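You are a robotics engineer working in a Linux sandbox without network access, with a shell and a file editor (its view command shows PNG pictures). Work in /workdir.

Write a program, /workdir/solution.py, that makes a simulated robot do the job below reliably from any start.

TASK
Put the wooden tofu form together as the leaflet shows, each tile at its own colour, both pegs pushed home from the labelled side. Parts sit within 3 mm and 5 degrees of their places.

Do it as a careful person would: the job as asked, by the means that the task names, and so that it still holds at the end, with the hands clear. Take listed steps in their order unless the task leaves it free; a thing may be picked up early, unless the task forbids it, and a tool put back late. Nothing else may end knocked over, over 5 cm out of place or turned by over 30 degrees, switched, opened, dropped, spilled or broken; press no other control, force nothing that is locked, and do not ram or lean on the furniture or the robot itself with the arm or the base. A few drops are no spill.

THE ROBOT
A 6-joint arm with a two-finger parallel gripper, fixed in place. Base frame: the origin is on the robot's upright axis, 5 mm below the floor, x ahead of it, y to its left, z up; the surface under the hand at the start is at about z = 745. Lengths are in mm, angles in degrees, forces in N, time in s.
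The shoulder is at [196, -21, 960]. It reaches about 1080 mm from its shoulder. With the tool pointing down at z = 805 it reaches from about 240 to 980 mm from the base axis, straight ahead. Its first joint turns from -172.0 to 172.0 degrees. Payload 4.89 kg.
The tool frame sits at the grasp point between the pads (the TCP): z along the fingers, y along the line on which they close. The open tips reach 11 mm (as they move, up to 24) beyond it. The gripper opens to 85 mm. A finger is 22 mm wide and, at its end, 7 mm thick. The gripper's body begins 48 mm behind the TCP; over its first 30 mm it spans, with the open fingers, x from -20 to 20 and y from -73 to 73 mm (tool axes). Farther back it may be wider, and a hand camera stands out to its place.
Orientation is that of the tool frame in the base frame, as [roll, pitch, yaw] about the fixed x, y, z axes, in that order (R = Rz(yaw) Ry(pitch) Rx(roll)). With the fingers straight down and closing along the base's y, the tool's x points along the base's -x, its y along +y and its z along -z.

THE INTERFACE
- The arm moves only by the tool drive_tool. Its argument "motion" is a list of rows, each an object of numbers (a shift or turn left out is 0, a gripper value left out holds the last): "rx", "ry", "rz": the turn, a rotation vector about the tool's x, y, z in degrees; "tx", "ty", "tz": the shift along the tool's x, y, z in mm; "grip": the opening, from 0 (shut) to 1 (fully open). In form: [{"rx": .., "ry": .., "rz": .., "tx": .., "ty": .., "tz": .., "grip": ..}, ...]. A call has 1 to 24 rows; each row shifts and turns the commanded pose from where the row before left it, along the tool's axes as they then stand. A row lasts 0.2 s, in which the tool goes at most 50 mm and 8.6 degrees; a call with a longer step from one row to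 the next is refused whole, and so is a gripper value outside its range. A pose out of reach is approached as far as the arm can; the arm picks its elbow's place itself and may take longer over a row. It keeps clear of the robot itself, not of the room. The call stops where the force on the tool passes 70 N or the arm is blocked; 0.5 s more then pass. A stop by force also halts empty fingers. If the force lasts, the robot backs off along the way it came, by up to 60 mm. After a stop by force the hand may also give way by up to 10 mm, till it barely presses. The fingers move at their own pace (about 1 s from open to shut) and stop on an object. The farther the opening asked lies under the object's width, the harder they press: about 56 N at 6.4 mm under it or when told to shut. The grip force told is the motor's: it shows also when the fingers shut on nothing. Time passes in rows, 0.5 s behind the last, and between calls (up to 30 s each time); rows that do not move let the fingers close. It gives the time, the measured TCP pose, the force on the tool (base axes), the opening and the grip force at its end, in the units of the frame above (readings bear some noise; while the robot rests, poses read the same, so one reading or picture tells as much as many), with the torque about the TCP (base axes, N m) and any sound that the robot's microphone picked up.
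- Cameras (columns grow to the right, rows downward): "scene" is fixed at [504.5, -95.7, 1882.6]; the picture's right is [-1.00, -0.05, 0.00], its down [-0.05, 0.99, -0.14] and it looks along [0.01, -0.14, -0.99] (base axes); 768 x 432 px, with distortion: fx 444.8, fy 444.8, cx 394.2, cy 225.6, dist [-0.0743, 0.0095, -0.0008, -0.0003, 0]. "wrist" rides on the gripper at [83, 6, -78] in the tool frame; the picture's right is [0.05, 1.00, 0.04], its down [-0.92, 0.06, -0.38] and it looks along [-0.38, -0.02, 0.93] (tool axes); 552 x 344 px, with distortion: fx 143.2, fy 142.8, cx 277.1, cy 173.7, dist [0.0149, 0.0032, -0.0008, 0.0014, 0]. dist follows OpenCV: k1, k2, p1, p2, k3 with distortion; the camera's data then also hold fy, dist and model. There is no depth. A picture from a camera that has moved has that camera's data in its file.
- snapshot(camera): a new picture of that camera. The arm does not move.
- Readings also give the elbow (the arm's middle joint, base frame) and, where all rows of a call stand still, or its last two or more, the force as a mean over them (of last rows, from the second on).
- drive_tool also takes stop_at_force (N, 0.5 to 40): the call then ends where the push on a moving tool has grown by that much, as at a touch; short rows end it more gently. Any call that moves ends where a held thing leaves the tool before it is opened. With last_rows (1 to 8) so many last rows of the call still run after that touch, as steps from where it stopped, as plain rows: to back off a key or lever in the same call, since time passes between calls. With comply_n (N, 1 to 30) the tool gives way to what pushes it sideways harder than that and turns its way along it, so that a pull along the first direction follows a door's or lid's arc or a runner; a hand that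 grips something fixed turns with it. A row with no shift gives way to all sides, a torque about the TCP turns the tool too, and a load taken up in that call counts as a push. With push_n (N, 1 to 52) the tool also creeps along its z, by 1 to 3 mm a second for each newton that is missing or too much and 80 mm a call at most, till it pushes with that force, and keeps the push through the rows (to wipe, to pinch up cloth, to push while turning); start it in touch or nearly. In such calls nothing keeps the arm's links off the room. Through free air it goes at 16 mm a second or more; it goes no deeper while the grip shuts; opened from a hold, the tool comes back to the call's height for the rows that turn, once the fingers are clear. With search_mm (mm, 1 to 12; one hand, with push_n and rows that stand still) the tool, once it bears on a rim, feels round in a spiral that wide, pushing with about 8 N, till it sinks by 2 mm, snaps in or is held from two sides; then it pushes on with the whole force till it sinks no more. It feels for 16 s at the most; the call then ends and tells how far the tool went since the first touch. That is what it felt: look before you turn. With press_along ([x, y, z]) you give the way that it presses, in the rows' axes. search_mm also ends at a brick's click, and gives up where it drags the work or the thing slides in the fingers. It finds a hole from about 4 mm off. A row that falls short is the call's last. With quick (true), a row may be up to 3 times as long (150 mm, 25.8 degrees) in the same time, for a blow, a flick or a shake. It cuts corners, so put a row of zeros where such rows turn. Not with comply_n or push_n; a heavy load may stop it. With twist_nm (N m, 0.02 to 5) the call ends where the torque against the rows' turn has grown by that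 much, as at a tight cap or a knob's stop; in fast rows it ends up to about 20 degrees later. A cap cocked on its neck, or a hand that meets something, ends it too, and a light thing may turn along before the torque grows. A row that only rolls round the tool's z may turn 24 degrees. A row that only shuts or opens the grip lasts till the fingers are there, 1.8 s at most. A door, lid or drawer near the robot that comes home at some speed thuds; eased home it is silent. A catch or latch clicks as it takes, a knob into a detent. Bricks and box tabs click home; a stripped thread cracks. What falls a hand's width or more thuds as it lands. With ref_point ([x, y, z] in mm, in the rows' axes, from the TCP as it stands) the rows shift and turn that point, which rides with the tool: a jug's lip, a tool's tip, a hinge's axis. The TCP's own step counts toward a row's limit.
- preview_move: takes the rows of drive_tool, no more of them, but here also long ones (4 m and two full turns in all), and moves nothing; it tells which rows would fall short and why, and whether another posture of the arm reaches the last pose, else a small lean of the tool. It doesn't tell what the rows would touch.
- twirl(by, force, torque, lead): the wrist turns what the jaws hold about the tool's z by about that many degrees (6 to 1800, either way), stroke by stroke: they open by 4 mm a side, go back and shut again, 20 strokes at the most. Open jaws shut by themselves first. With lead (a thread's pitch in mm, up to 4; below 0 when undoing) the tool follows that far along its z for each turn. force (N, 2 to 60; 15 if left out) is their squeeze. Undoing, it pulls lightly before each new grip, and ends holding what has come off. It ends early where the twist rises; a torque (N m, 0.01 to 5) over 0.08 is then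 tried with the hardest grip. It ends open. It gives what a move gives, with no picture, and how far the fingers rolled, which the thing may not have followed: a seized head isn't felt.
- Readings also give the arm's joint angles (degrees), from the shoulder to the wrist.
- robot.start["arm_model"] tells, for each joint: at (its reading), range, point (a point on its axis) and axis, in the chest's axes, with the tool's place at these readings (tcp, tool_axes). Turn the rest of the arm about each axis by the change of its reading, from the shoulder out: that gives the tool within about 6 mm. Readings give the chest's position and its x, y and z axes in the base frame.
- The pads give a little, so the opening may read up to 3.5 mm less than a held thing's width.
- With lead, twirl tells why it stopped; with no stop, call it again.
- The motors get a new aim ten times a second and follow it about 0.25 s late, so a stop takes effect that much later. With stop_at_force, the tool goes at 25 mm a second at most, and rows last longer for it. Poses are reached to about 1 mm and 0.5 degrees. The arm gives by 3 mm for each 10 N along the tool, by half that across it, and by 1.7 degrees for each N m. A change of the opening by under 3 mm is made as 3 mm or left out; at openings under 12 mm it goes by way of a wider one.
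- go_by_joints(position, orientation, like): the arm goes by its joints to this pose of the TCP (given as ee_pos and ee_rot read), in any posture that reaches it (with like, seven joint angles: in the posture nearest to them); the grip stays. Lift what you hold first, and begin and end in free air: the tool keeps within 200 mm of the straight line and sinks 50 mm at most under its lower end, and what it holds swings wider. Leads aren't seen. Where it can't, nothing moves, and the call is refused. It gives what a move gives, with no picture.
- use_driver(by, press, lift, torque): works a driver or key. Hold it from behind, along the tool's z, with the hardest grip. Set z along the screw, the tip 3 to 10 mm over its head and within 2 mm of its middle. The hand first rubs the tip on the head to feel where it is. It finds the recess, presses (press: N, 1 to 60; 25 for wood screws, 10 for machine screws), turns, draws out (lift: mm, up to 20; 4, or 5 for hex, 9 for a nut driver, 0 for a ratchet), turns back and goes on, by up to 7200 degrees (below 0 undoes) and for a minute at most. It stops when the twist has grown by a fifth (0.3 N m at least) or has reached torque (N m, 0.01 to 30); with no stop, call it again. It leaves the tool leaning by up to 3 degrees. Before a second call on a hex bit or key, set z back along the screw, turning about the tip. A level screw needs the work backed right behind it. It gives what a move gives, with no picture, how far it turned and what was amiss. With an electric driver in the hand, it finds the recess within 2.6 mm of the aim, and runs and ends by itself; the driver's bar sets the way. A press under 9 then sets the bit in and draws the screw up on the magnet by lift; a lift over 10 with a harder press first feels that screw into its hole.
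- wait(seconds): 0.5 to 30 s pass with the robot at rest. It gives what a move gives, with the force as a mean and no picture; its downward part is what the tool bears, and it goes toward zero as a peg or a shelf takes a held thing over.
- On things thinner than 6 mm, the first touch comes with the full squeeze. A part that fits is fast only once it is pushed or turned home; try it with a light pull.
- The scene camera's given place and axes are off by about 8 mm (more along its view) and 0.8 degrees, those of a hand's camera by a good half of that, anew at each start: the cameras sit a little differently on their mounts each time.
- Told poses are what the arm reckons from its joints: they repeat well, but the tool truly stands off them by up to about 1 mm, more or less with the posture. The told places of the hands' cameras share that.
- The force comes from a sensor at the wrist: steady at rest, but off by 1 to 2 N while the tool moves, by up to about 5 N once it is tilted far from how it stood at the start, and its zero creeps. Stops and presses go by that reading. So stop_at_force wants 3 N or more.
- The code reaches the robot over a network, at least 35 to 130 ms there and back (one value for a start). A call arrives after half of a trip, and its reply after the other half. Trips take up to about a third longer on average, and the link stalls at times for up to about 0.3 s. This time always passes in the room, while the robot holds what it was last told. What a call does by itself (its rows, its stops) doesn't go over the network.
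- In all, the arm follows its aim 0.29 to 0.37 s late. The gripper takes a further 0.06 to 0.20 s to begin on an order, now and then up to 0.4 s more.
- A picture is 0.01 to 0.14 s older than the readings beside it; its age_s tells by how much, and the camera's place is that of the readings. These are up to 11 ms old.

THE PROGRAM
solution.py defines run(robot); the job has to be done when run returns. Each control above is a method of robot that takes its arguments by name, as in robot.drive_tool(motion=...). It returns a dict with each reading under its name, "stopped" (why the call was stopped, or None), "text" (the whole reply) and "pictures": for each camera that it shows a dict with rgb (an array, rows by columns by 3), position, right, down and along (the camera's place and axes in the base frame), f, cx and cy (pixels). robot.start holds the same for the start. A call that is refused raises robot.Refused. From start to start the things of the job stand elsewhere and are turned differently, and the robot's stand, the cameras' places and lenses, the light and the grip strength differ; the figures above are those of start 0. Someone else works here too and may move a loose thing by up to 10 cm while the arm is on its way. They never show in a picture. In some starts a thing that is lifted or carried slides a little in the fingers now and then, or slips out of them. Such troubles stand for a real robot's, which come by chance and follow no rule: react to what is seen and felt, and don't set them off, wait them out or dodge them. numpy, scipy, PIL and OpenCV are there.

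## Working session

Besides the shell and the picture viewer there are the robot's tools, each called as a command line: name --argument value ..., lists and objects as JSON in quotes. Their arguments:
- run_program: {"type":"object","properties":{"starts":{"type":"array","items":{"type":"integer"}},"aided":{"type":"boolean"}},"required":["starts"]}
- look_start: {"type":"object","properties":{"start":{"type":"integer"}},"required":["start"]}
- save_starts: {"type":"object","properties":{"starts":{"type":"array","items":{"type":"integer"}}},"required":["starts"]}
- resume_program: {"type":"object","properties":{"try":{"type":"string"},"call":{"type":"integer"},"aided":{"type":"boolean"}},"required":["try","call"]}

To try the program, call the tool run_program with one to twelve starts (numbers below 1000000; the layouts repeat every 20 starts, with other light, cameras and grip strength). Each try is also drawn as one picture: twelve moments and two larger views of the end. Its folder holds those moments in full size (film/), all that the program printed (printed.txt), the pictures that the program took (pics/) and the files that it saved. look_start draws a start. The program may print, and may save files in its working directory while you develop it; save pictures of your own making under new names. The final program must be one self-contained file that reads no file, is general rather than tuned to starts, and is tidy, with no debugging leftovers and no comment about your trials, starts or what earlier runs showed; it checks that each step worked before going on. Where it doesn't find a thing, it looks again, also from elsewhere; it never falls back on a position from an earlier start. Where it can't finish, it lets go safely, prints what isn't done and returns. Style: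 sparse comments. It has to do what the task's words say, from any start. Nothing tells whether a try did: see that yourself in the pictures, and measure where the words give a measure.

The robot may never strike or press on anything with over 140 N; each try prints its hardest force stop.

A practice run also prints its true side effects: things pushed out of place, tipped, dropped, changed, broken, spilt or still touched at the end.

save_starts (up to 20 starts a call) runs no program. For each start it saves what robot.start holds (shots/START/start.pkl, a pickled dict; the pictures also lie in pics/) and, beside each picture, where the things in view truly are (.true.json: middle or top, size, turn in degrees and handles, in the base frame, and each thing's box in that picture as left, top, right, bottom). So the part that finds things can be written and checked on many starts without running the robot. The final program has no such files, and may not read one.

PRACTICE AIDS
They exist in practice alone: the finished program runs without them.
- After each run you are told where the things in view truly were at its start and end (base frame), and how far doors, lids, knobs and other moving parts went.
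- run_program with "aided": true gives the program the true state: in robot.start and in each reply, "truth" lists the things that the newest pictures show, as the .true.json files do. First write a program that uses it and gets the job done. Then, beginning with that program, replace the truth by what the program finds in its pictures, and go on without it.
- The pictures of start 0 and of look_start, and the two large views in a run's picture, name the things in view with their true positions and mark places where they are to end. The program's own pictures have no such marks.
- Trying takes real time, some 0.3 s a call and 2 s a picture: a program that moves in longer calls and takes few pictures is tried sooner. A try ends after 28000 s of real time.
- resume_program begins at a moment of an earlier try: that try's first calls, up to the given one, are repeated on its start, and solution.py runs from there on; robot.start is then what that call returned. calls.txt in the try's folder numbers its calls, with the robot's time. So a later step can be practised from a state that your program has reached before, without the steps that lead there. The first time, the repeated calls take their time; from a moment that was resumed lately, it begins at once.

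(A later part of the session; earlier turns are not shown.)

```bash
cd /workdir && wc -l src/*.py && cat dev/stress.py && cat dev/build.sh && cat dev/hook.py
```

```text
  106 src/a_geom.py
  182 src/b_shapes.py
  481 src/c_vision.py
  173 src/d_arm.py
  250 src/e_bench.py
  260 src/f_grasp.py
  392 src/g_job.py
 1844 total

_P = {"tile": 1.0}; _POTHER = 0.25
_rng = [None]; _dropped = set()
_insert = Assembler.insert
def _ins(self, slot, goal):
    arm = self.arm
    if _rng[0] is None: _rng[0] = np.random.default_rng(int(abs(self.base.centre[0]) * 1000))
    r = _rng[0]
    if id(slot) not in _dropped:
        _dropped.add(id(slot))
        if r.random() < _P.get(slot.part.kind, _POTHER):
            tip = r.choice([0, 1]) * r.uniform(-50, 50)
            here, there = self.raised(arm.aim), self.raised(self.holding_at(goal))
            path = arm.line(arm.aim, here, 25) + arm.arc(here, there, 35) + [there]
            k = r.integers(3, len(path))
            tipped = [self.raised(T @ turn(Y * tip)) for T in path[k:k + 3]]
            if not all(arm.reaches(T) for T in tipped): tipped = path[k:k + 3]
            self.drive(path[:k])
            self.move(tipped[0])
            note('DROP', k, len(path), tip)
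            arm.follow(tipped, gap=self.width + 6)
            arm.grip(0)
            self.drive([arm.aim])
    return _insert(self, slot, goal)
Assembler.insert = _ins
def _asm(self):
    self.survey()
    for slot in self.slots:
        tries = 0
        while tries < 14 and not slot.filled:
            tries += 1
            try:
                self.work_on(slot)
            except (Setback, self.arm.robot.Refused) as why:
                note(f"PRINT {slot.name}: {why}")
                tries += 6 * isinstance(why, Missing)
        if not slot.filled:
            print('FAILED', slot.name)
            if slot.part.kind != 'tile': return
Assembler.assemble = _asm
cd /workdir; cat src/*.py > solution.py; [ "$1" = dev ] && cat dev/hook.py >> solution.py; python3 -c "import solution"; rm -rf __pycache__


import pickle, time, traceback, zlib
np.set_printoptions(suppress=True, precision=2, linewidth=200)
_L = dict(log=[], notes=[], truth=None)
_job = [None]
def _cmp(b):
    tr = [t for t in _L['truth'] or [] if b.kind in t['name']]
    if not tr: return ''
    t = min(tr, key=lambda t: norm(t['centre'] - b.centre))
    return f"[vs truth {apply(b.T, Z * b.shape.size[2] / 2) - t['centre']} y{wrap(heading(b.T[:3, 0]) - t['yaw'], PERIOD[b.kind]):.1f} t{b.tilt:.0f}/{t['tilt']}]"
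def note(*w):
    s = ' '.join(f'{x:.2f}' if isinstance(x, (float, np.floating)) else _cmp(x) if isinstance(x, Body) else str(x).replace('np.float64', '') for x in w)
    _L['notes'].append(f"{_job[0].arm.reply['clock']:.0f}s p{len(_L['log']) - 1} " + ' '.join(s.split()).join(['  ' * s.startswith(' '), '']))
_print = print
def print(*w):
    note('PRINT', *w); _print(*w)
_picture = Arm.picture
def _pic(self):
    v = _picture(self); j = _job[0]
    f = lambda b: (b.kind, b.colour, b.T, b.shape.scale)
    _L['log'].append(dict(v.data, tool=v.tool, gap=v.gap, fix=self.lens.fix, white=self.lens.white, hue=dict(self.lens.hue), truth=_L['truth'],
                          bodies=[f(b) for b in j.bodies()], held=j.held and f(j.held), tag='', scores=[b.score for b in j.loose], filled=[s.filled for s in j.slots], width=j.width))
    _L['ground'] = j.ground and vars(j.ground)
    return v
Arm.picture = _pic
class _Spy:
    def __init__(s, r): s.r = r; s.start = r.start; s.Refused = r.Refused
    def __getattr__(s, n):
        def call(**k):
            o = getattr(s.r, n)(**k)
            if o.get('truth') and n == 'snapshot': _L['truth'] = o['truth']
            for l in o['text'].splitlines():
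                if 'sound' in l or 'heard' in l: note('SOUND', l)
            return o
        return call
_init = Bench.__init__
def _i(self, r): _job[0] = self; _init(self, r)
Bench.__init__ = _i
_run = run
def run(robot):
    t = time.time()
    try: _run(_Spy(robot))
    except Exception: print(traceback.format_exc()[-700:])
    _print('filled', sum(s.filled for s in _job[0].slots), 'real', round(time.time() - t), 'cpu', round(time.process_time()))
    open('notes.txt', 'w').write('\n'.join(_L['notes']) + '\n')
    for l in _L['log']: l['rgb'] = None
    pickle.dump(_L, open('log.pkl', 'wb'))
RESUME = None
if RESUME:
    def _assemble(self):
        l = pickle.loads(zlib.decompress(RESUME[0]))
        L = self.arm.lens; L.fix, L.white, L.hue = l['fix'], l['white'], l['hue']
        sc = l['bodies'][0][3]
        self.shapes = {k: Shape(k, sc) for k in DRAWINGS}
        B = [Body(self.shapes[k], T, c) for k, c, T, _ in l['bodies']]
        self.base = B[0]; self.table = self.base.foot
        self.slots = make_slots(self.shapes, TILE_COLOURS)
        for s, f in zip(self.slots, l['filled']): s.filled = f
        self.loose = B[1 + sum(l['filled']):]
        for b, s in zip(self.loose, l['scores']): b.score = s
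        self.ground = Ground.__new__(Ground); vars(self.ground).update(l['ground']); self.width = l['width']
        if l['held']: self.held = Body(self.shapes[l['held'][0]], l['held'][2], l['held'][1])
        _extra(self)
    def _extra(self): pass
    Assembler.survey = _assemble
```

```bash
cd /workdir && cat src/f_grasp.py
```

```text
# ---------------------------------------------------------------- taking hold

Grasp = collections.namedtuple("Grasp", "cost T width")
Choice = collections.namedtuple("Choice", "cost grasp gap goal")

# Where a part can be pinched to turn it over: a point, the axis across, the width.
PINCHES = {
    "side": [((0, 0, 38), Y, 10), ((0, 0, 39), X, 49), ((0, 0, 25), Z, 50)],
    "cross": [((0, 0, 33), Y, 10), ((0, 1.5, 15), X, 49), ((0, -1.5, 15), X, 49), ((0, 0, 22), Z, 44)],
    "tile": [(Z * 6 + (X + Y - across) * d, across, 48.5) for across in (X, Y) for d in (0, -12, 12)],
    "block": [(Z * z, across, width) for across in (X, Y) for z, width in ((46, 18), (14, 48.5))],
    "bar": [((0, 0, 8), Y, 36), ((0, 9, 8), Z, 16), ((0, -9, 8), Z, 16)],
    "peg": [((0, -19, 10), X, 16), ((0, -19, 9), Z, 18), ((0, 0, 4.5), Y, 56)],
}
# The axes that may point up when a part is put down, by the quarter turns that it then still needs.
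# The bar is let go half over, and falls flat.
RESTS = {"side": [[Z], [Y, -Y]], "cross": [[Z], [X, -X], [Y, -Y]], "tile": [[Z], [X, -X, Y, -Y], [-Z]],
         "block": [[Z], [X, -X, Y, -Y]], "bar": [[Z, Z + Y, Z - Y]], "peg": [[Z], [X, -X, Y]]}


def grasps(part):
    """Grasps with which a part can be put into the form, in the part's frame."""
    scale, top = part.shape.scale, part.shape.size[2]
    both, four = (0, 180), (0, 90, 180, 270)
    width, places, depths, yaws, pitches = {
        "side": (10, (0, -12, 12, -60, 60), (20, 13), both, (0, -12, 12, -24, 24)),
        "cross": (10, (0, 35 + 14 / scale), (22, 15), both, (0, -15, 15)),
        "tile": (48.5, (0, -8, 8), (10.5, 7.5, 3.5), four, (0,)),
        "block": (18, (0,), (20,), four, (0, -15, 15)),
        "bar": (36, (-45, -30, -60, 0), (14, 9), both, (0, -12, 12)),
        "peg": (16, (23, -23), (15, 11), (-90, 90), (0, -15, 15, -30)),
    }[part.kind]
    for x, depth, yaw, pitch in itertools.product(places, depths, yaws, pitches):
        if part.kind != "peg" or x * yaw < 0:
            T = turn(Z * yaw) @ shift([x * scale, 0, top - depth * scale]) @ turn(Y * pitch) @ DOWN
            cost = abs(x - places[0]) / 30 + 3 * (depths[0] / depth - 1) + abs(pitch) / 20
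            yield Grasp(cost, T @ shift(-Z * tip_reach(width * scale)), width * scale)


def pinches(part):
    """Grasps from all sides, down to a pinch with the pads' corners."""
    scale = part.shape.scale
    for point, across, width in PINCHES[part.kind]:
        for pitch, roll, flip in itertools.product(np.arange(0, 360, 7.5), (0, -10, 10, -20, 20), (0, 180)):
            T = shift(np.multiply(point, scale)) @ turn(swing(Y, across)) @ turn(Y * pitch) @ turn(X * roll) @ turn(Z * flip)
            if angle(T[:3, 2], -part.T[2, :3]) < (30 if roll else 62):
                for cost, x, depth in ((0, 0, 11), (0.4, 0, 4.5), (0.8, 5, 5), (0.8, -5, 5), (1.6, 8.5, 2.5), (1.6, -8.5, 2.5)):
                    yield Grasp(cost + abs(roll) / 5, T @ shift([x, 0, depth - tip_reach(width * scale)]), width * scale)


def turns_needed(part):
    rests = RESTS[part.kind]
    return next((n for n, ups in enumerate(rests) if (part.up == ups).all(1).any()), len(rests))


def crowding(room):
    return max(0, 4 - room) ** 2 / 2


def between_pads(part):
    """A part in the tool's frame, once the pads have centred and squared it."""
    k = abs(part.T[1, :3]).argmax()
    part = part.at(about(Z * 15, turn(swing(part.T[:3, k], Y * np.sign(part.T[1, k])))) @ part.T)
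    return part.at(shift(-Y * part.centre[1]) @ part.T)


class Handler(Bench):
    """Picks parts up and puts them down."""

    def __init__(self, robot):
        super().__init__(robot)
        self.misses = []
        self.slack = 6.0

    def tightness(self, T, gap, bodies):
        """A cost for how near the hand comes to things and to the table."""
        points = np.r_[apply(T, hand_points(round(gap))), self.arm.wrist_points(T)]
        return crowding(min([self.ground.clearance(points) + 2.7] + [b.distance(points) for b in bodies]))

    def picking(self, part, grasp):
        """The cost of taking a part so, and the opening to come with."""
        arm, T = self.arm, part.T @ grasp.T
        if angle(T[:3, 2], -Z) > 62 or not (arm.reaches(T) and arm.reaches(shift(Z * 65) @ T)):
            return np.inf, 0
        cost, gap = min((self.tightness(T, grasp.width + extra, self.bodies()) + (16 - extra) / 15, grasp.width + extra)
                        for extra in (16, 7, 3.5))
        cost += self.tightness(T, grasp.width, []) + max(0, 40 - arm.posture(T)[1]) / 20
        for missed in self.misses:
            same_way = abs(missed[:3, 1] @ T[:3, 1]) > 0.95 and norm(missed[:2, 3] - T[:2, 3]) < 12
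            cost += 6 * (same_way and T[2, 3] < missed[2, 3] + 1)
        return cost, gap

    def choose(self, part, options):
        """The cheapest of the (cost, grasp, goal) options that suits both picking and placing, or None."""
        arm, picks, visits, found = self.arm, {}, {}, []
        things = [b.at(shift(-Z * 4) @ b.T) for b in self.bodies(part)]

        def allowed(T):
            key = tuple((T[:3] * [1, 0, 6, 0.04]).round().flat)
            if key not in visits:
                visits[key] = self.can_visit(T)
                note("  preview refused") if not visits[key] else 0
            return visits[key]

        for cost, grasp, goal in sorted(options, key=lambda o: o[0]) + [(30, None, None)]:
            while found and found[0].cost <= min(cost, 30):
                best = found.pop(0)
                if allowed(part.T @ best.grasp.T) and allowed(best.goal @ best.grasp.T):
                    return best
            if cost >= 30:
                return None
            if id(grasp) not in picks:
                picks[id(grasp)] = self.picking(part, grasp)
            (picking, gap), T = picks[id(grasp)], goal @ grasp.T
            if picking < 30 and arm.reaches(T) and arm.reaches(shift(Z * (self.table + TRAVEL - part.at(goal).foot)) @ T):
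                cost += picking + abs(arm.posture(T)[2]) / 400 + self.tightness(T, grasp.width + 5, things)
                found = sorted(found + [Choice(cost, grasp, gap, goal)], key=lambda c: c.cost)

    def leaning_in(self, spot, way, part):
        """The cost of reaching a spot with the hand leaning half over toward a heading."""
        hands = [shift(spot + Z * 30) @ turn(Z * way) @ turn(Y * 45) @ turn(Z * flip) @ DOWN for flip in (0, 180)]
        return min([10] + [self.tightness(T, 60, self.bodies(part)) for T in hands
                           if self.arm.reaches(shift(Z * 90) @ T) and self.can_visit(T)])

    def ways_to_turn(self, part, spot):
        """Options for putting a part down on a spot, nearer to upright or at least easier to take."""
        way, needed = heading(spot - self.arm.shoulder), turns_needed(part)
        onward = [self.leaning_in(spot, way + yaw, part) for yaw in range(0, 360, 45)]
        ways = list(pinches(part))
        for left, up in [(n, up) for n, ups in enumerate(RESTS[part.kind][:needed + 1]) for up in ups]:
            rest = part.at(turn(X * 180 if up[2] < 0 else swing(up, Z)))
            lying = shift(-np.r_[rest.centre[:2], rest.foot]) @ rest.T
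            places = []
            for yaw in range(0, 360, 45):
                T = shift(spot) @ turn(Z * (way + yaw)) @ lying
                cost = 3 * left + 9 * (0 < left == needed) + rest.tilt / 12
                cost += max(0, 20 - self.ground.room(apply(T, part.shape.corners)).min()) / 5
                places.append((cost + (left == 1) * onward[round((heading(T[:3, 2]) - way) / 45) % 8], T))
            for grasp in ways:
                leans = [angle((T @ grasp.T)[:3, 2], -Z) for T in (part.T, lying)]
                if leans[1] < 62:
                    drop = max(0, 1 - apply(lying @ grasp.T, hand_points(round(grasp.width)))[:, 2].min())
                    for cost, T in places if drop < 9 else ():
                        outward = (turn(Z * -way) @ T @ grasp.T)[0, 2]
                        cost += grasp.cost + sum(np.square(leans)) / 2500 + 0.3 * drop + 0.5 * (1 - outward)
                        yield cost, grasp, shift(Z * drop) @ T

    def pick(self, part, views, choice):
        arm, grasp = self.arm, choice.grasp
        self.go(shift(Z * 35) @ part.T @ grasp.T, choice.gap)
        view = arm.picture()
        seen = refine(part, views + [view], self.bodies(part), (4, 3))
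        note("  pre-grasp", match(seen, [view], self.bodies(part)), seen)
        if match(seen, [view], self.bodies(part)) < 0.5 or seen.score < 0.6:
            raise Setback("it is no longer where it was")
        part.T = seen.T
        target = part.T @ grasp.T
        above = shift(part.T[:3, :3] @ part.up * 28) @ target
        self.move(above, 20, stop_at_force=4)
        self.move(target, 3, stop_at_force=4)
        self.misses.append(arm.tool)
        note("  at grasp", unscrew(inv(target) @ arm.tool))
        there = norm(arm.tool[:3, 3] - target[:3, 3]) < 2.5
        if there:
            arm.grip(0)
        note("  gap", arm.gap, grasp.width, arm.reply["finger_force"], arm.force)
        if not (there and -4.5 < arm.gap - grasp.width < 1.5):
            if arm.gap < 3:
                self.loose.remove(part)
                self.lost = part.centre
            arm.grip(choice.gap)
            self.move(above, 6)
            raise Setback("the fingers didn't close on it" if there else "the fingers met something beside it")
        self.loose.remove(part)
        self.held = between_pads(part.at(inv(arm.tool) @ part.T))
        self.width, self.slack = grasp.width, min(6, choice.gap - grasp.width)
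        if self.move(shift(Z * (45 if self.on_form(part) else 15)) @ arm.aim, 4, stop_at_force=6):
            self.move(target, 4, stop_at_force=12)
            self.let_go()
            self.misses.append(target)
            self.lost = part.centre
            raise Setback("it is caught")
        self.misses = []
        self.move(shift(Z * 65) @ target, 15)

    def refit_held(self, view):
        """Measures how the part sits in the fingers, where its weight may have made it slide or tip."""
        hand, held = [view.from_hand()], self.held
        others = [b.at(inv(view.tool) @ b.T) for b in self.form()]
        pads = Z * (tip_reach(view.gap) - 8)
        down = unit(-view.tool[2, :3] * [1, 0, 1])
        lever = np.cross(held.centre - pads, down)[1]
        options = dict(others=others, resting=False, pivot=pads)
        self.held = fit(held, hand, [0.5, 0.5, 0.02, 0.02, 0.02, 0.4], **options)
        if held.kind == "peg":  # its height is found by touch
            return
        fits = {self.held: 0.16}
        for drop in (3, 4.5, 6, 8, 10.5):
            slips = [(shift(down * drop), [0.3, 0.5, 1, 0.02, 0.2, 0.4])]
            if abs(lever) > 15:
                slips.append((about(pads, turn(Y * np.degrees(drop / lever))), [0.3, 0.5, 0.2, 0.02, 2, 0.4]))
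            for slip, spread in slips:
                part = fit(held.at(slip @ held.T), hand, spread, **options)
                if (part.centre - held.centre) @ down > 2:
                    fits[part] = 0.11
        for coarse in ((8, 5), (24, 16, 10, 6)):
            part = fit(held, hand, [8, 0.5, 8, 0.02, 12, 0.4], coarse=coarse, fine=(5, 4, 3, 2, 2), **options)
            if apart(part.T, held.T) > 4:
                fits[part] = 0
        self.held = max(fits, key=lambda b: agreement(b, hand, others, False) + fits[b])
        note("  held", fits[self.held], agreement(next(iter(fits)), hand, others, False), agreement(self.held, hand, others, False), unscrew(about(-pads, self.held.T @ inv(held.T)))[[0, 1, 2, 4, 5]])

    def let_go(self):
        self.held = None
        self.arm.grip(self.width + self.slack)
        self.move(self.arm.aim @ shift(-Z * 28), 4)

    def put_down(self, goal=None):
        """Puts the held part on the table; if no pose is given, on a free spot and as it hangs."""
        arm = self.arm
        if goal is None:
            part = self.carried(arm.tool)[0].levelled()
            goal = shift(self.free_spot(part) - np.r_[part.centre[:2], part.foot]) @ part.T
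        self.travel(goal @ inv(self.held.T))
        self.refit_held(arm.picture())
        T = goal @ inv(self.held.T)
        try:
            self.go(shift(Z * 14) @ T)
        except Setback:
            self.bad_spots.append(goal[:3, 3])
            raise
        self.move(shift(-Z * 5) @ T, 1.3, stop_at_force=3.5)
        part = self.carried(arm.tool)[0]
        note("  put down", part.foot - self.table, part.up, part.tilt, arm.force)
        part.score = 0.7
        self.loose.append(part)
        self.let_go()

    def pattern_up(self):
        """Whether the held tile's upper face bears the pattern. A faint one is looked at in changing light."""
        arm, total, best = self.arm, 0, 0
        spot = self.free_spot(self.carried(arm.tool)[0])
        for way in (None, -100, -50, 0, 50, 100):
            if way is not None:
                self.travel(shift(spot) @ turn(Z * (heading(spot - arm.shoulder) + way)) @ DOWN)
            view = arm.picture()
            self.refit_held(view)
            lines = relief(self.held, view.from_hand())
            total = total + lines / lines.std()
            best = max(best, standout(lines) / 1.2, standout(total))
            note("  relief", standout(lines), standout(total))
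            if best > 6:
                break
        if best > min(4.8, self.held.relief_below):
            return True
        self.held = self.held.turned(X * 180)
        self.held.relief_below = best if self.held.relief_below == np.inf else 0
        return False
```

```bash
cd /workdir && cat src/g_job.py
```

```text
# ---------------------------------------------------------------- assembly


class BaseMoved(Setback):
    pass


class Slot:
    """A part's place in the base's frame.

    On its way down the part may catch on rims, at these heights over its place. A part with two ends,
    span apart, goes in with one of them lower by lean, so that they find their way one at a time.
    """

    def __init__(self, name, shape, place, rims=(), span=0, lean=0, yaw=0, colour=None):
        self.name, self.span, self.lean = name, span * shape.scale, lean
        self.seat = self.aim = shift(np.multiply(place, shape.scale)) @ turn(Z * yaw)
        self.part = Body(shape, self.seat, colour)
        self.rims = np.multiply(rims, shape.scale)
        self.turns = [turn(Z * a) for a in range(0, 360, PERIOD[shape.kind])]
        self.filled, self.tries = False, 0


def make_slots(shapes, colours):
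    """The places in the leaflet's order."""
    scale = shapes["base"].scale
    slots = [Slot("mould side", shapes["side"], (0, y, 20), [6], 210, 7) for y in (30, -30)]
    for i in (0, 2, 1):
        slot = Slot(colours[i] + " tile", shapes["tile"], (CELLS[i], 0, 20), [44], colour=colours[i])
        # Tiles are let go at the ribs' height. The hand is too wide to go down beside a post,
        # so the outer ones are laid on the inner rib and then slid off it.
        slot.aim = shift([np.sign(CELLS[i]) * (117 * scale - 71), 0, 26 * scale])
        slots.append(slot)
    slots += [Slot("cross board", shapes["cross"], (RIBS[i], 0, 26), [44, 22], 60, 5, yaw=90) for i in (1, 2, 0, 3)]
    slots += [Slot("press block", shapes["block"], (x, 0, 32), [38]) for x in CELLS]
    slots += [Slot("press bar", shapes["bar"], (0, 0, 90), [40], 256, 8)]
    return slots + [Slot("locking peg", shapes["peg"], (x, 2, 106.6)) for x in POSTS]


def spiral(n):
    return turn(Z * 137.5 * n)[:3, 0] * 0.36 * np.sqrt(n)


class Assembler(Handler):
    """Fills the slots in their order, and takes up again whatever goes wrong."""

    def __init__(self, robot):
        super().__init__(robot)
        self.shaken = False

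    def off_seat(self, slot, part):
        """A part's shift and turn away from its place."""
        return min((unscrew(inv(self.base.T @ slot.seat) @ part.T @ T) for T in slot.turns), key=norm)

    def seated(self, slot, part, leeway=1.0):
        off = self.off_seat(slot, part) / leeway
        return part.score > 0.5 and norm(off[:3]) < 2.7 and norm(off[3:]) < 3.8

    def in_hole(self, slot, part):
        off = self.off_seat(slot, part)
        return part.kind == "peg" and part.score > 0.5 and -37 * self.scale < off[1] < 4 and norm(off[[0, 2]]) < 5

    def at_cell(self, slot, part):
        off = self.off_seat(slot, part)
        return part.kind == "tile" and part.score > 0.6 and (abs(off) < [34, 6, 10, 6, 16, 10]).all()

    def hand_over(self, place, yaw):
        """The tool pointing down at a place in the base's frame, turned by yaw or by half a turn more."""
        hands = [shift(place) @ turn(Z * a) @ DOWN for a in (yaw, yaw + 180)]
        return min(hands, key=lambda T: abs(self.arm.posture(self.base.T @ T)[2]))

    def ways_in(self, slot, part):
        return [(grasp.cost, grasp, self.base.T @ slot.aim @ T) for grasp in grasps(part) for T in slot.turns]

    def ease(self, slot, part):
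        """Parts that lie on the form are taken first, then those that are best seen and reached."""
        choice = self.choose(part, self.ways_in(slot, part))
        return 100 * self.on_form(part) + 5 * part.score - (choice.cost if choice else 30)

    def sight(self):
        """Measures the held part and the base in one picture."""
        view = self.arm.picture()
        self.refit_held(view)
        if not self.refit_base([view]):
            raise BaseMoved("the base is no longer where it was")

    def holding_at(self, T):
        """The tool pose that has the held part at a pose in the base's frame."""
        return self.base.T @ T @ inv(self.held.T)

    def short_of(self, goal, point):
        """How far a point of the held part is from its place, in the base's axes."""
        return apply(inv(self.base.T) @ self.arm.tool @ self.held.T, point) - apply(goal, point)

    def lower(self, slot, goal):
        """Lowers the held part into its place, feeling round for the opening wherever it catches."""
        arm, rim = self.arm, slot.rims[-1]
        first = X * slot.span / 2 * np.sign(self.held.T[0, 0])

        def tool(height, offset=0):
            drop = np.clip(height - rim + 3, -slot.lean, slot.lean)
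            lean = about(-first, turn(swing(first, 2 * first - Z * drop)))
            return self.holding_at(shift(Z * height + offset) @ goal @ lean)

        height = lowest = hover = slot.rims[0] + slot.lean + 5
        self.travel(tool(hover))
        self.sight()
        self.go(tool(hover + 3))
        misses = 0
        for attempt in range(27):
            if attempt % 3 == 0:
                self.sight()
            offset = spiral(misses)
            self.move(tool(height, offset), 4, stop_at_force=8)
            arm.align(tool(height, offset), apply(self.held.T, first if height > rim + slot.lean else -first))
            note("  aligned", self.short_of(goal, first), self.short_of(goal, -first), offset[:2])
            self.drive([tool(h, offset) for h in np.arange(height, rim - 6, -1.3)], stop_at_force=3.5)
            height = self.short_of(goal, -first)[2]
            note("  feel", attempt, self.short_of(goal, first), self.short_of(goal, -first), arm.force, arm.torque)
            if height < rim - 2.7:
                near = self.holding_at(shift(Z * min(4, height)) @ goal)
                if not self.move(near, 3, stop_at_force=8) and slot.part.kind == "tile":
                    arm.align(near, self.held.T[:3, 3])
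                self.move(self.holding_at(shift(Z * -2.5) @ goal), 1.3, stop_at_force=5)
                height = self.short_of(goal, 0 * first)[2]
                note("  seated", self.short_of(goal, first), self.short_of(goal, -first), arm.force, arm.torque)
                if height < 2.8 or max(height, lowest) < 9:
                    return True
            misses = 0 if height < lowest - 3 and attempt else misses + 1
            lowest = min(lowest, height)
            back = max(height + 2.5, hover if attempt % 9 == 8 else rim + 2.5)
            self.drive([tool(h, offset) for h in np.linspace(height, back, int((back - height) / 3) + 2)[1:]])
            height = back
        return False

    def push_peg(self, slot, goal):
        """Takes the height of the peg's tip by touching the post's top, and pushes it in till the base gives way."""
        arm, scale = self.arm, self.scale
        tip, entry, top = Y * 26 * scale, 38 * scale, 130 * scale - goal[2, 3]

        def tool(short, height):
            return self.holding_at(shift([0, -short, height]) @ goal)

        def push(short, height, force):
            self.move(tool(short, height), 1.5, stop_at_force=force)
            note("  pushed", self.short_of(goal, tip), arm.force @ self.base.T[:3, :3], bool(arm.reply["stopped"]))
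            self.sight()
            note("  peg at", self.short_of(goal, tip))
            return -self.short_of(goal, tip)[1]

        for _ in range(2):
            self.travel(tool(entry + 15, top))
            self.sight()
            self.go(tool(entry - 12, top + 13))
            if not self.move(tool(entry - 12, top - 7), 0.8, stop_at_force=3):
                continue
            note("  touch", self.short_of(goal, tip)[2] - top, arm.force @ self.base.T[:3, :3])
            self.held.T = shift(arm.tool[2, :3] * (top - self.short_of(goal, tip)[2])) @ self.held.T
            self.drive([tool(entry - 12, top + 4), tool(entry + 4, top + 4)])
            for lift in (0.2, 0.7, -0.3, 1.2, -0.8):
                self.move(tool(entry + 4, lift), 4, stop_at_force=6)
                self.sight()
                arm.align(tool(entry + 3, lift), apply(self.held.T, tip), self.base.T[:3, 1])
                note("  aligned", self.short_of(goal, tip))
                before, short = np.inf, push(entry - 10, lift, 4)
                if short < entry - 3:
                    while 1 < short < before - 5:
                        before, short = short, push(max(short - 9, -0.5), 0.2, 9)
                    if short < entry - 4.5:
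                        return True
            self.move(tool(entry + 8, 0), 4)
        return False

    def squeeze_peg(self, slot, out):
        """Presses a peg home with one finger behind the post, so that the loose base isn't pushed away."""
        arm, scale = self.arm, self.scale
        post = [slot.seat[0, 3], 8 * scale, 0]
        hand = about(post, turn(X * 2)) @ self.hand_over(post, 0)

        def astride(span, gap, tips):
            return self.base.T @ shift([0, -span / 2, tips]) @ hand @ shift(-Z * tip_reach(gap))

        span = 34 * scale + out
        # First low, till the peg's tip meets the finger behind the hole; then with that finger above the hole.
        for end, tips in ((56 * scale, 110 * scale), (34 * scale, 116.3 * scale + 1.4)):
            if end > 50 * scale and span < end + 2:
                continue
            self.go(astride(span, span + 9, tips), span + 9)
            stalls = 0
            while stalls < 2:
                before = arm.gap
                gap = max(before - 4.5 - 3 * stalls, end - 6)
                span = max(min(span, before - 3.5), end)
                self.drive([astride(span, max(span, before - 3.5), tips)] * 3, gap=gap)
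                stalls = stalls + 1 if arm.gap > before - 1 else 0
                note("  squeeze", gap, arm.gap, end, arm.reply["finger_force"], arm.force @ self.base.T[:3, :3])
            span = arm.gap
            arm.grip(span + 9)

    def level_peg(self, slot, end):
        """Presses a peg's head (end -1) or tip (end 1) flat with the shut fingers."""
        top = 124.2 if end < 0 else 115.2
        T = self.base.T @ self.hand_over([slot.seat[0, 3], end * (8 * self.scale + 14), top * self.scale + tip_reach(0)], 90)
        self.go(shift(Z * 6) @ T, 0)
        self.move(shift(-Z * 7) @ T, 0.8, stop_at_force=14)
        note("  levelled", end, self.arm.tool[2, 3] - T[2, 3], self.arm.force)

    def slide_tile(self, slot, x):
        """Pushes a tile that lies on a rib, with its middle at x, into its cell with the shut fingers."""
        way = np.sign(slot.seat[0, 3] - x)
        hand = self.hand_over([-way * (24.25 * self.scale + 7.5), 0, 33.5 * self.scale + tip_reach(0)], 90)

        def behind(x, lead):
            return self.base.T @ shift(X * (x - way * lead)) @ hand

        self.go(behind(x, 5), 0)
        self.move(behind(slot.seat[0, 3], -2), 1.5, stop_at_force=4)
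        note("  slid", unscrew(inv(behind(slot.seat[0, 3], 0)) @ self.arm.tool)[:3])
        self.move(shift(self.base.T[:3, 0] * -3 * way) @ self.arm.aim)

    def drag_tile(self, slot, x):
        """Draws a tile off an outer rib, where no finger fits behind it, with the shut fingers on its top."""
        way = np.sign(slot.seat[0, 3] - x)
        T = self.base.T @ shift([x + way * 22, 0, 32 * self.scale + tip_reach(0)]) @ turn(Z * 90 * (1 + way)) @ DOWN
        self.go(shift(Z * 15) @ T, 0)
        if self.move(shift(-Z * 3) @ T, 1.3, stop_at_force=3):
            self.drive([self.arm.aim] * 5, push_n=3)
            self.move(shift(self.base.T[:3, 0] * (slot.seat[0, 3] - x + 2 * way)) @ self.arm.aim, 1.5, push_n=3)
            note("  dragged", unscrew(inv(T) @ self.arm.tool)[:3], self.arm.force)

    def straighten(self, slot):
        """Sets a leaning side upright by closing the fingers on it."""
        hands = [(g.cost, self.base.T @ slot.seat @ g.T) for g in grasps(slot.part)]
        _, T = min(hands, key=lambda h: h[0] + self.tightness(h[1], 45, self.bodies()) + 99 * (not self.arm.reaches(h[1])))
        self.go(shift(Z * 28) @ T, 45)
        if not self.move(T, 3, stop_at_force=4):
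            self.arm.grip(0)
            note("  straightened", self.arm.gap)
            self.arm.grip(16)

    def locate(self, slot, count, guess=None):
        """Looks how the part at a slot lies."""
        for _ in range(2):
            views = self.look_round(apply(self.base.T, slot.seat[:3, 3] * [0.6, 0, 1]), count)
            slot.filled = True
            try:
                if self.refit_base(views):
                    break
                self.find_base_again()
            finally:
                slot.filled = False
        faults = {"peg": [shift(-Y * out) for out in range(5, 36, 6)],
                  "side": [shift(Z * 5)] + [about(Z * 3, turn(X * a)) @ shift(Z) for a in (-15, -7, 7, 15)],
                  "tile": [shift([-2 * s, 0, 3]) @ turn(Y * 7 * s) for s in (-1, 1)]}.get(slot.part.kind, [shift(Z * 5)])
        others, fits = self.bodies(), []
        for T in [self.base.T @ slot.seat @ fault for fault in [np.eye(4)] + faults] + ([guess.T] if guess else []):
            part = fit(slot.part.at(T), views, [3] * 6, others, fine=(4, 3, 2, 2))
            fits.append((part.score + agreement(part, views, others) + 0.1 * (not fits), part))
        note("  merits", np.array([f[0] for f in fits]))
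        return max(fits, key=lambda f: f[0])[1]

    def confirm(self, slot, part=None):
        """Checks that a part sits in its place; sides, tiles and pegs are helped along till they do."""
        for attempt in range(6):
            part = self.locate(slot, 4 if attempt else 2, part)
            off = self.off_seat(slot, part)
            note("  inspect", part.score, off, part)
            if self.seated(slot, part, 0.65 if part.kind == "peg" and attempt < 2 else 1):
                slot.filled = True
                return
            if self.in_hole(slot, part) and off[1] < -1.2 - 0.15 * abs(off[3]):
                self.squeeze_peg(slot, -off[1])
            elif self.in_hole(slot, part):
                self.level_peg(slot, 1 if off[3] > 2 else -1)
            elif self.at_cell(slot, part) and (abs(off[4]) > 3.5 or abs(off[0]) > 15):
                x = slot.seat[0, 3] + (off[0] if abs(off[0]) > 3 else -np.sign(off[4]) * max(abs(off[0]), 1))
                (self.drag_tile if abs(x) > 60 * self.scale else self.slide_tile)(slot, x)
            elif part.kind == "side" and part.score > 0.5 and 3 < abs(off[3]) < 22:
                self.straighten(slot)
            elif attempt:
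                break
        self.lost = part.centre
        if part.score > 0.45:
            self.loose.append(part)
        raise Setback("it doesn't sit in its place")

    def insert(self, slot, goal):
        put = self.push_peg if slot.part.kind == "peg" else self.lower
        for tries_left in (2, 1, 0):
            try:
                went_in = put(slot, goal)
                break
            except Setback as why:
                note("  insert:", why)
                if not (self.held and tries_left):
                    raise
                if isinstance(why, BaseMoved):
                    self.find_base_again()
        if not went_in:
            raise Setback("it doesn't go in")
        out = -self.short_of(goal, 0 * Y)[1]
        self.let_go()
        if slot.part.kind == "peg":
            self.squeeze_peg(slot, max(out, 0))
        elif slot.part.kind == "tile" and slot.seat[0, 3]:
            self.slide_tile(slot, slot.aim[0, 3])

    def work_on(self, slot):
        """Puts a part into the slot or, if none lies ready for that, brings one nearer to being so."""
        note(slot.name)
        self.unfold()
        if self.held:
            self.put_down()
        part, views = self.find_part(slot.part, lambda b: self.ease(slot, b))
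        direct = self.choose(part, self.ways_in(slot, part))
        handy = direct and direct.cost < 9
        nearly_in = self.seated(slot, part, 5 if part.kind == "side" else 1) or self.in_hole(slot, part)
        if (self.at_cell(slot, part) and not handy) if part.kind == "tile" else nearly_in:
            self.loose.remove(part)
            return self.confirm(slot, part)
        # Till a cross board holds them, a light knock tips the sides.
        unsteady = self.shaken and not any(s.filled for s in self.slots if s.part.kind == "cross")
        if unsteady and not self.on_form(part):
            for side in [s for s in self.slots[:2] if s.filled]:
                self.confirm(side)
            self.shaken = False
            return
        if unsteady or not handy:
            spot = self.free_spot(part)
            detour = self.choose(part, self.ways_to_turn(part, spot))
            if not detour or detour.cost > 12 and norm(part.centre - spot) < 90:
                self.bad_spots.append(spot)
            if detour and (not direct or detour.cost < direct.cost + (5 if unsteady else -5)):
                note("  detour", detour.cost, detour.gap, unscrew(detour.grasp.T), [angle((T @ detour.grasp.T)[:3, 2], -Z).round() for T in (part.T, detour.goal)], detour.goal[2, :3], detour.goal[:3, 3])
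                self.pick(part, views, detour)
                return self.put_down(detour.goal)
        if not direct:
            raise Setback("there is no room to take it")
        note("  plan", direct.cost, direct.gap, direct.grasp.T[:3, 3], angle(direct.grasp.T[:3, 2], -Z))
        goal = inv(self.base.T) @ direct.goal
        self.pick(part, views, direct)
        if part.kind == "tile" and not self.pattern_up():
            return self.put_down()
        self.insert(slot, goal)
        self.confirm(slot)

    def survey(self):
        views = self.find_base()
        shown = label_colours(self.base, views)
        order = max(itertools.permutations(range(3)), key=lambda p: shown[range(3), p].sum())
        self.slots = make_slots(self.shapes, [TILE_COLOURS[i] for i in order])
        plan = Plan(views, self.base.centre, 750)
        self.ground = Ground(plan, self.table, self.scale, self.arm.shoulder)
        self.take_stock(plan)
        note("stock", *[f"{b.kind[:2]}{b.score * 100:.0f}" for b in self.loose])

    def assemble(self):
        self.survey()
        while slot := next((s for s in self.slots if not s.filled), None):
            slot.tries += 1
            if slot.tries > 20:
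                return
            try:
                self.work_on(slot)
            except (Setback, self.arm.robot.Refused) as why:
                print(f"{slot.name}: {why}")
                slot.tries += 9 * isinstance(why, Missing)
                self.shaken = True
            if slot.filled:
                self.bad_spots = []
        self.confirm(self.slots[-2])

    def withdraw(self):
        """Puts down whatever is still held, and takes the hand clear."""
        if self.held:
            try:
                self.put_down()
            except Setback:
                self.move(shift(Z * (self.table - self.arm.aim[2, 3])) @ self.arm.aim, 4, stop_at_force=4)
                self.let_go()
        self.move(self.raised(self.arm.aim), 25)


def run(robot):
    job = Assembler(robot)
    for step in (job.assemble, job.withdraw):
        try:
            step()
        except (Setback, robot.Refused) as why:
            print(f"Stopped: {why}")
    left = [slot.name for slot in job.slots if not slot.filled] if job.slots else ["all parts"]
    print("Not in place: " + ", ".join(left) if left else "The tofu form is put together.")
```

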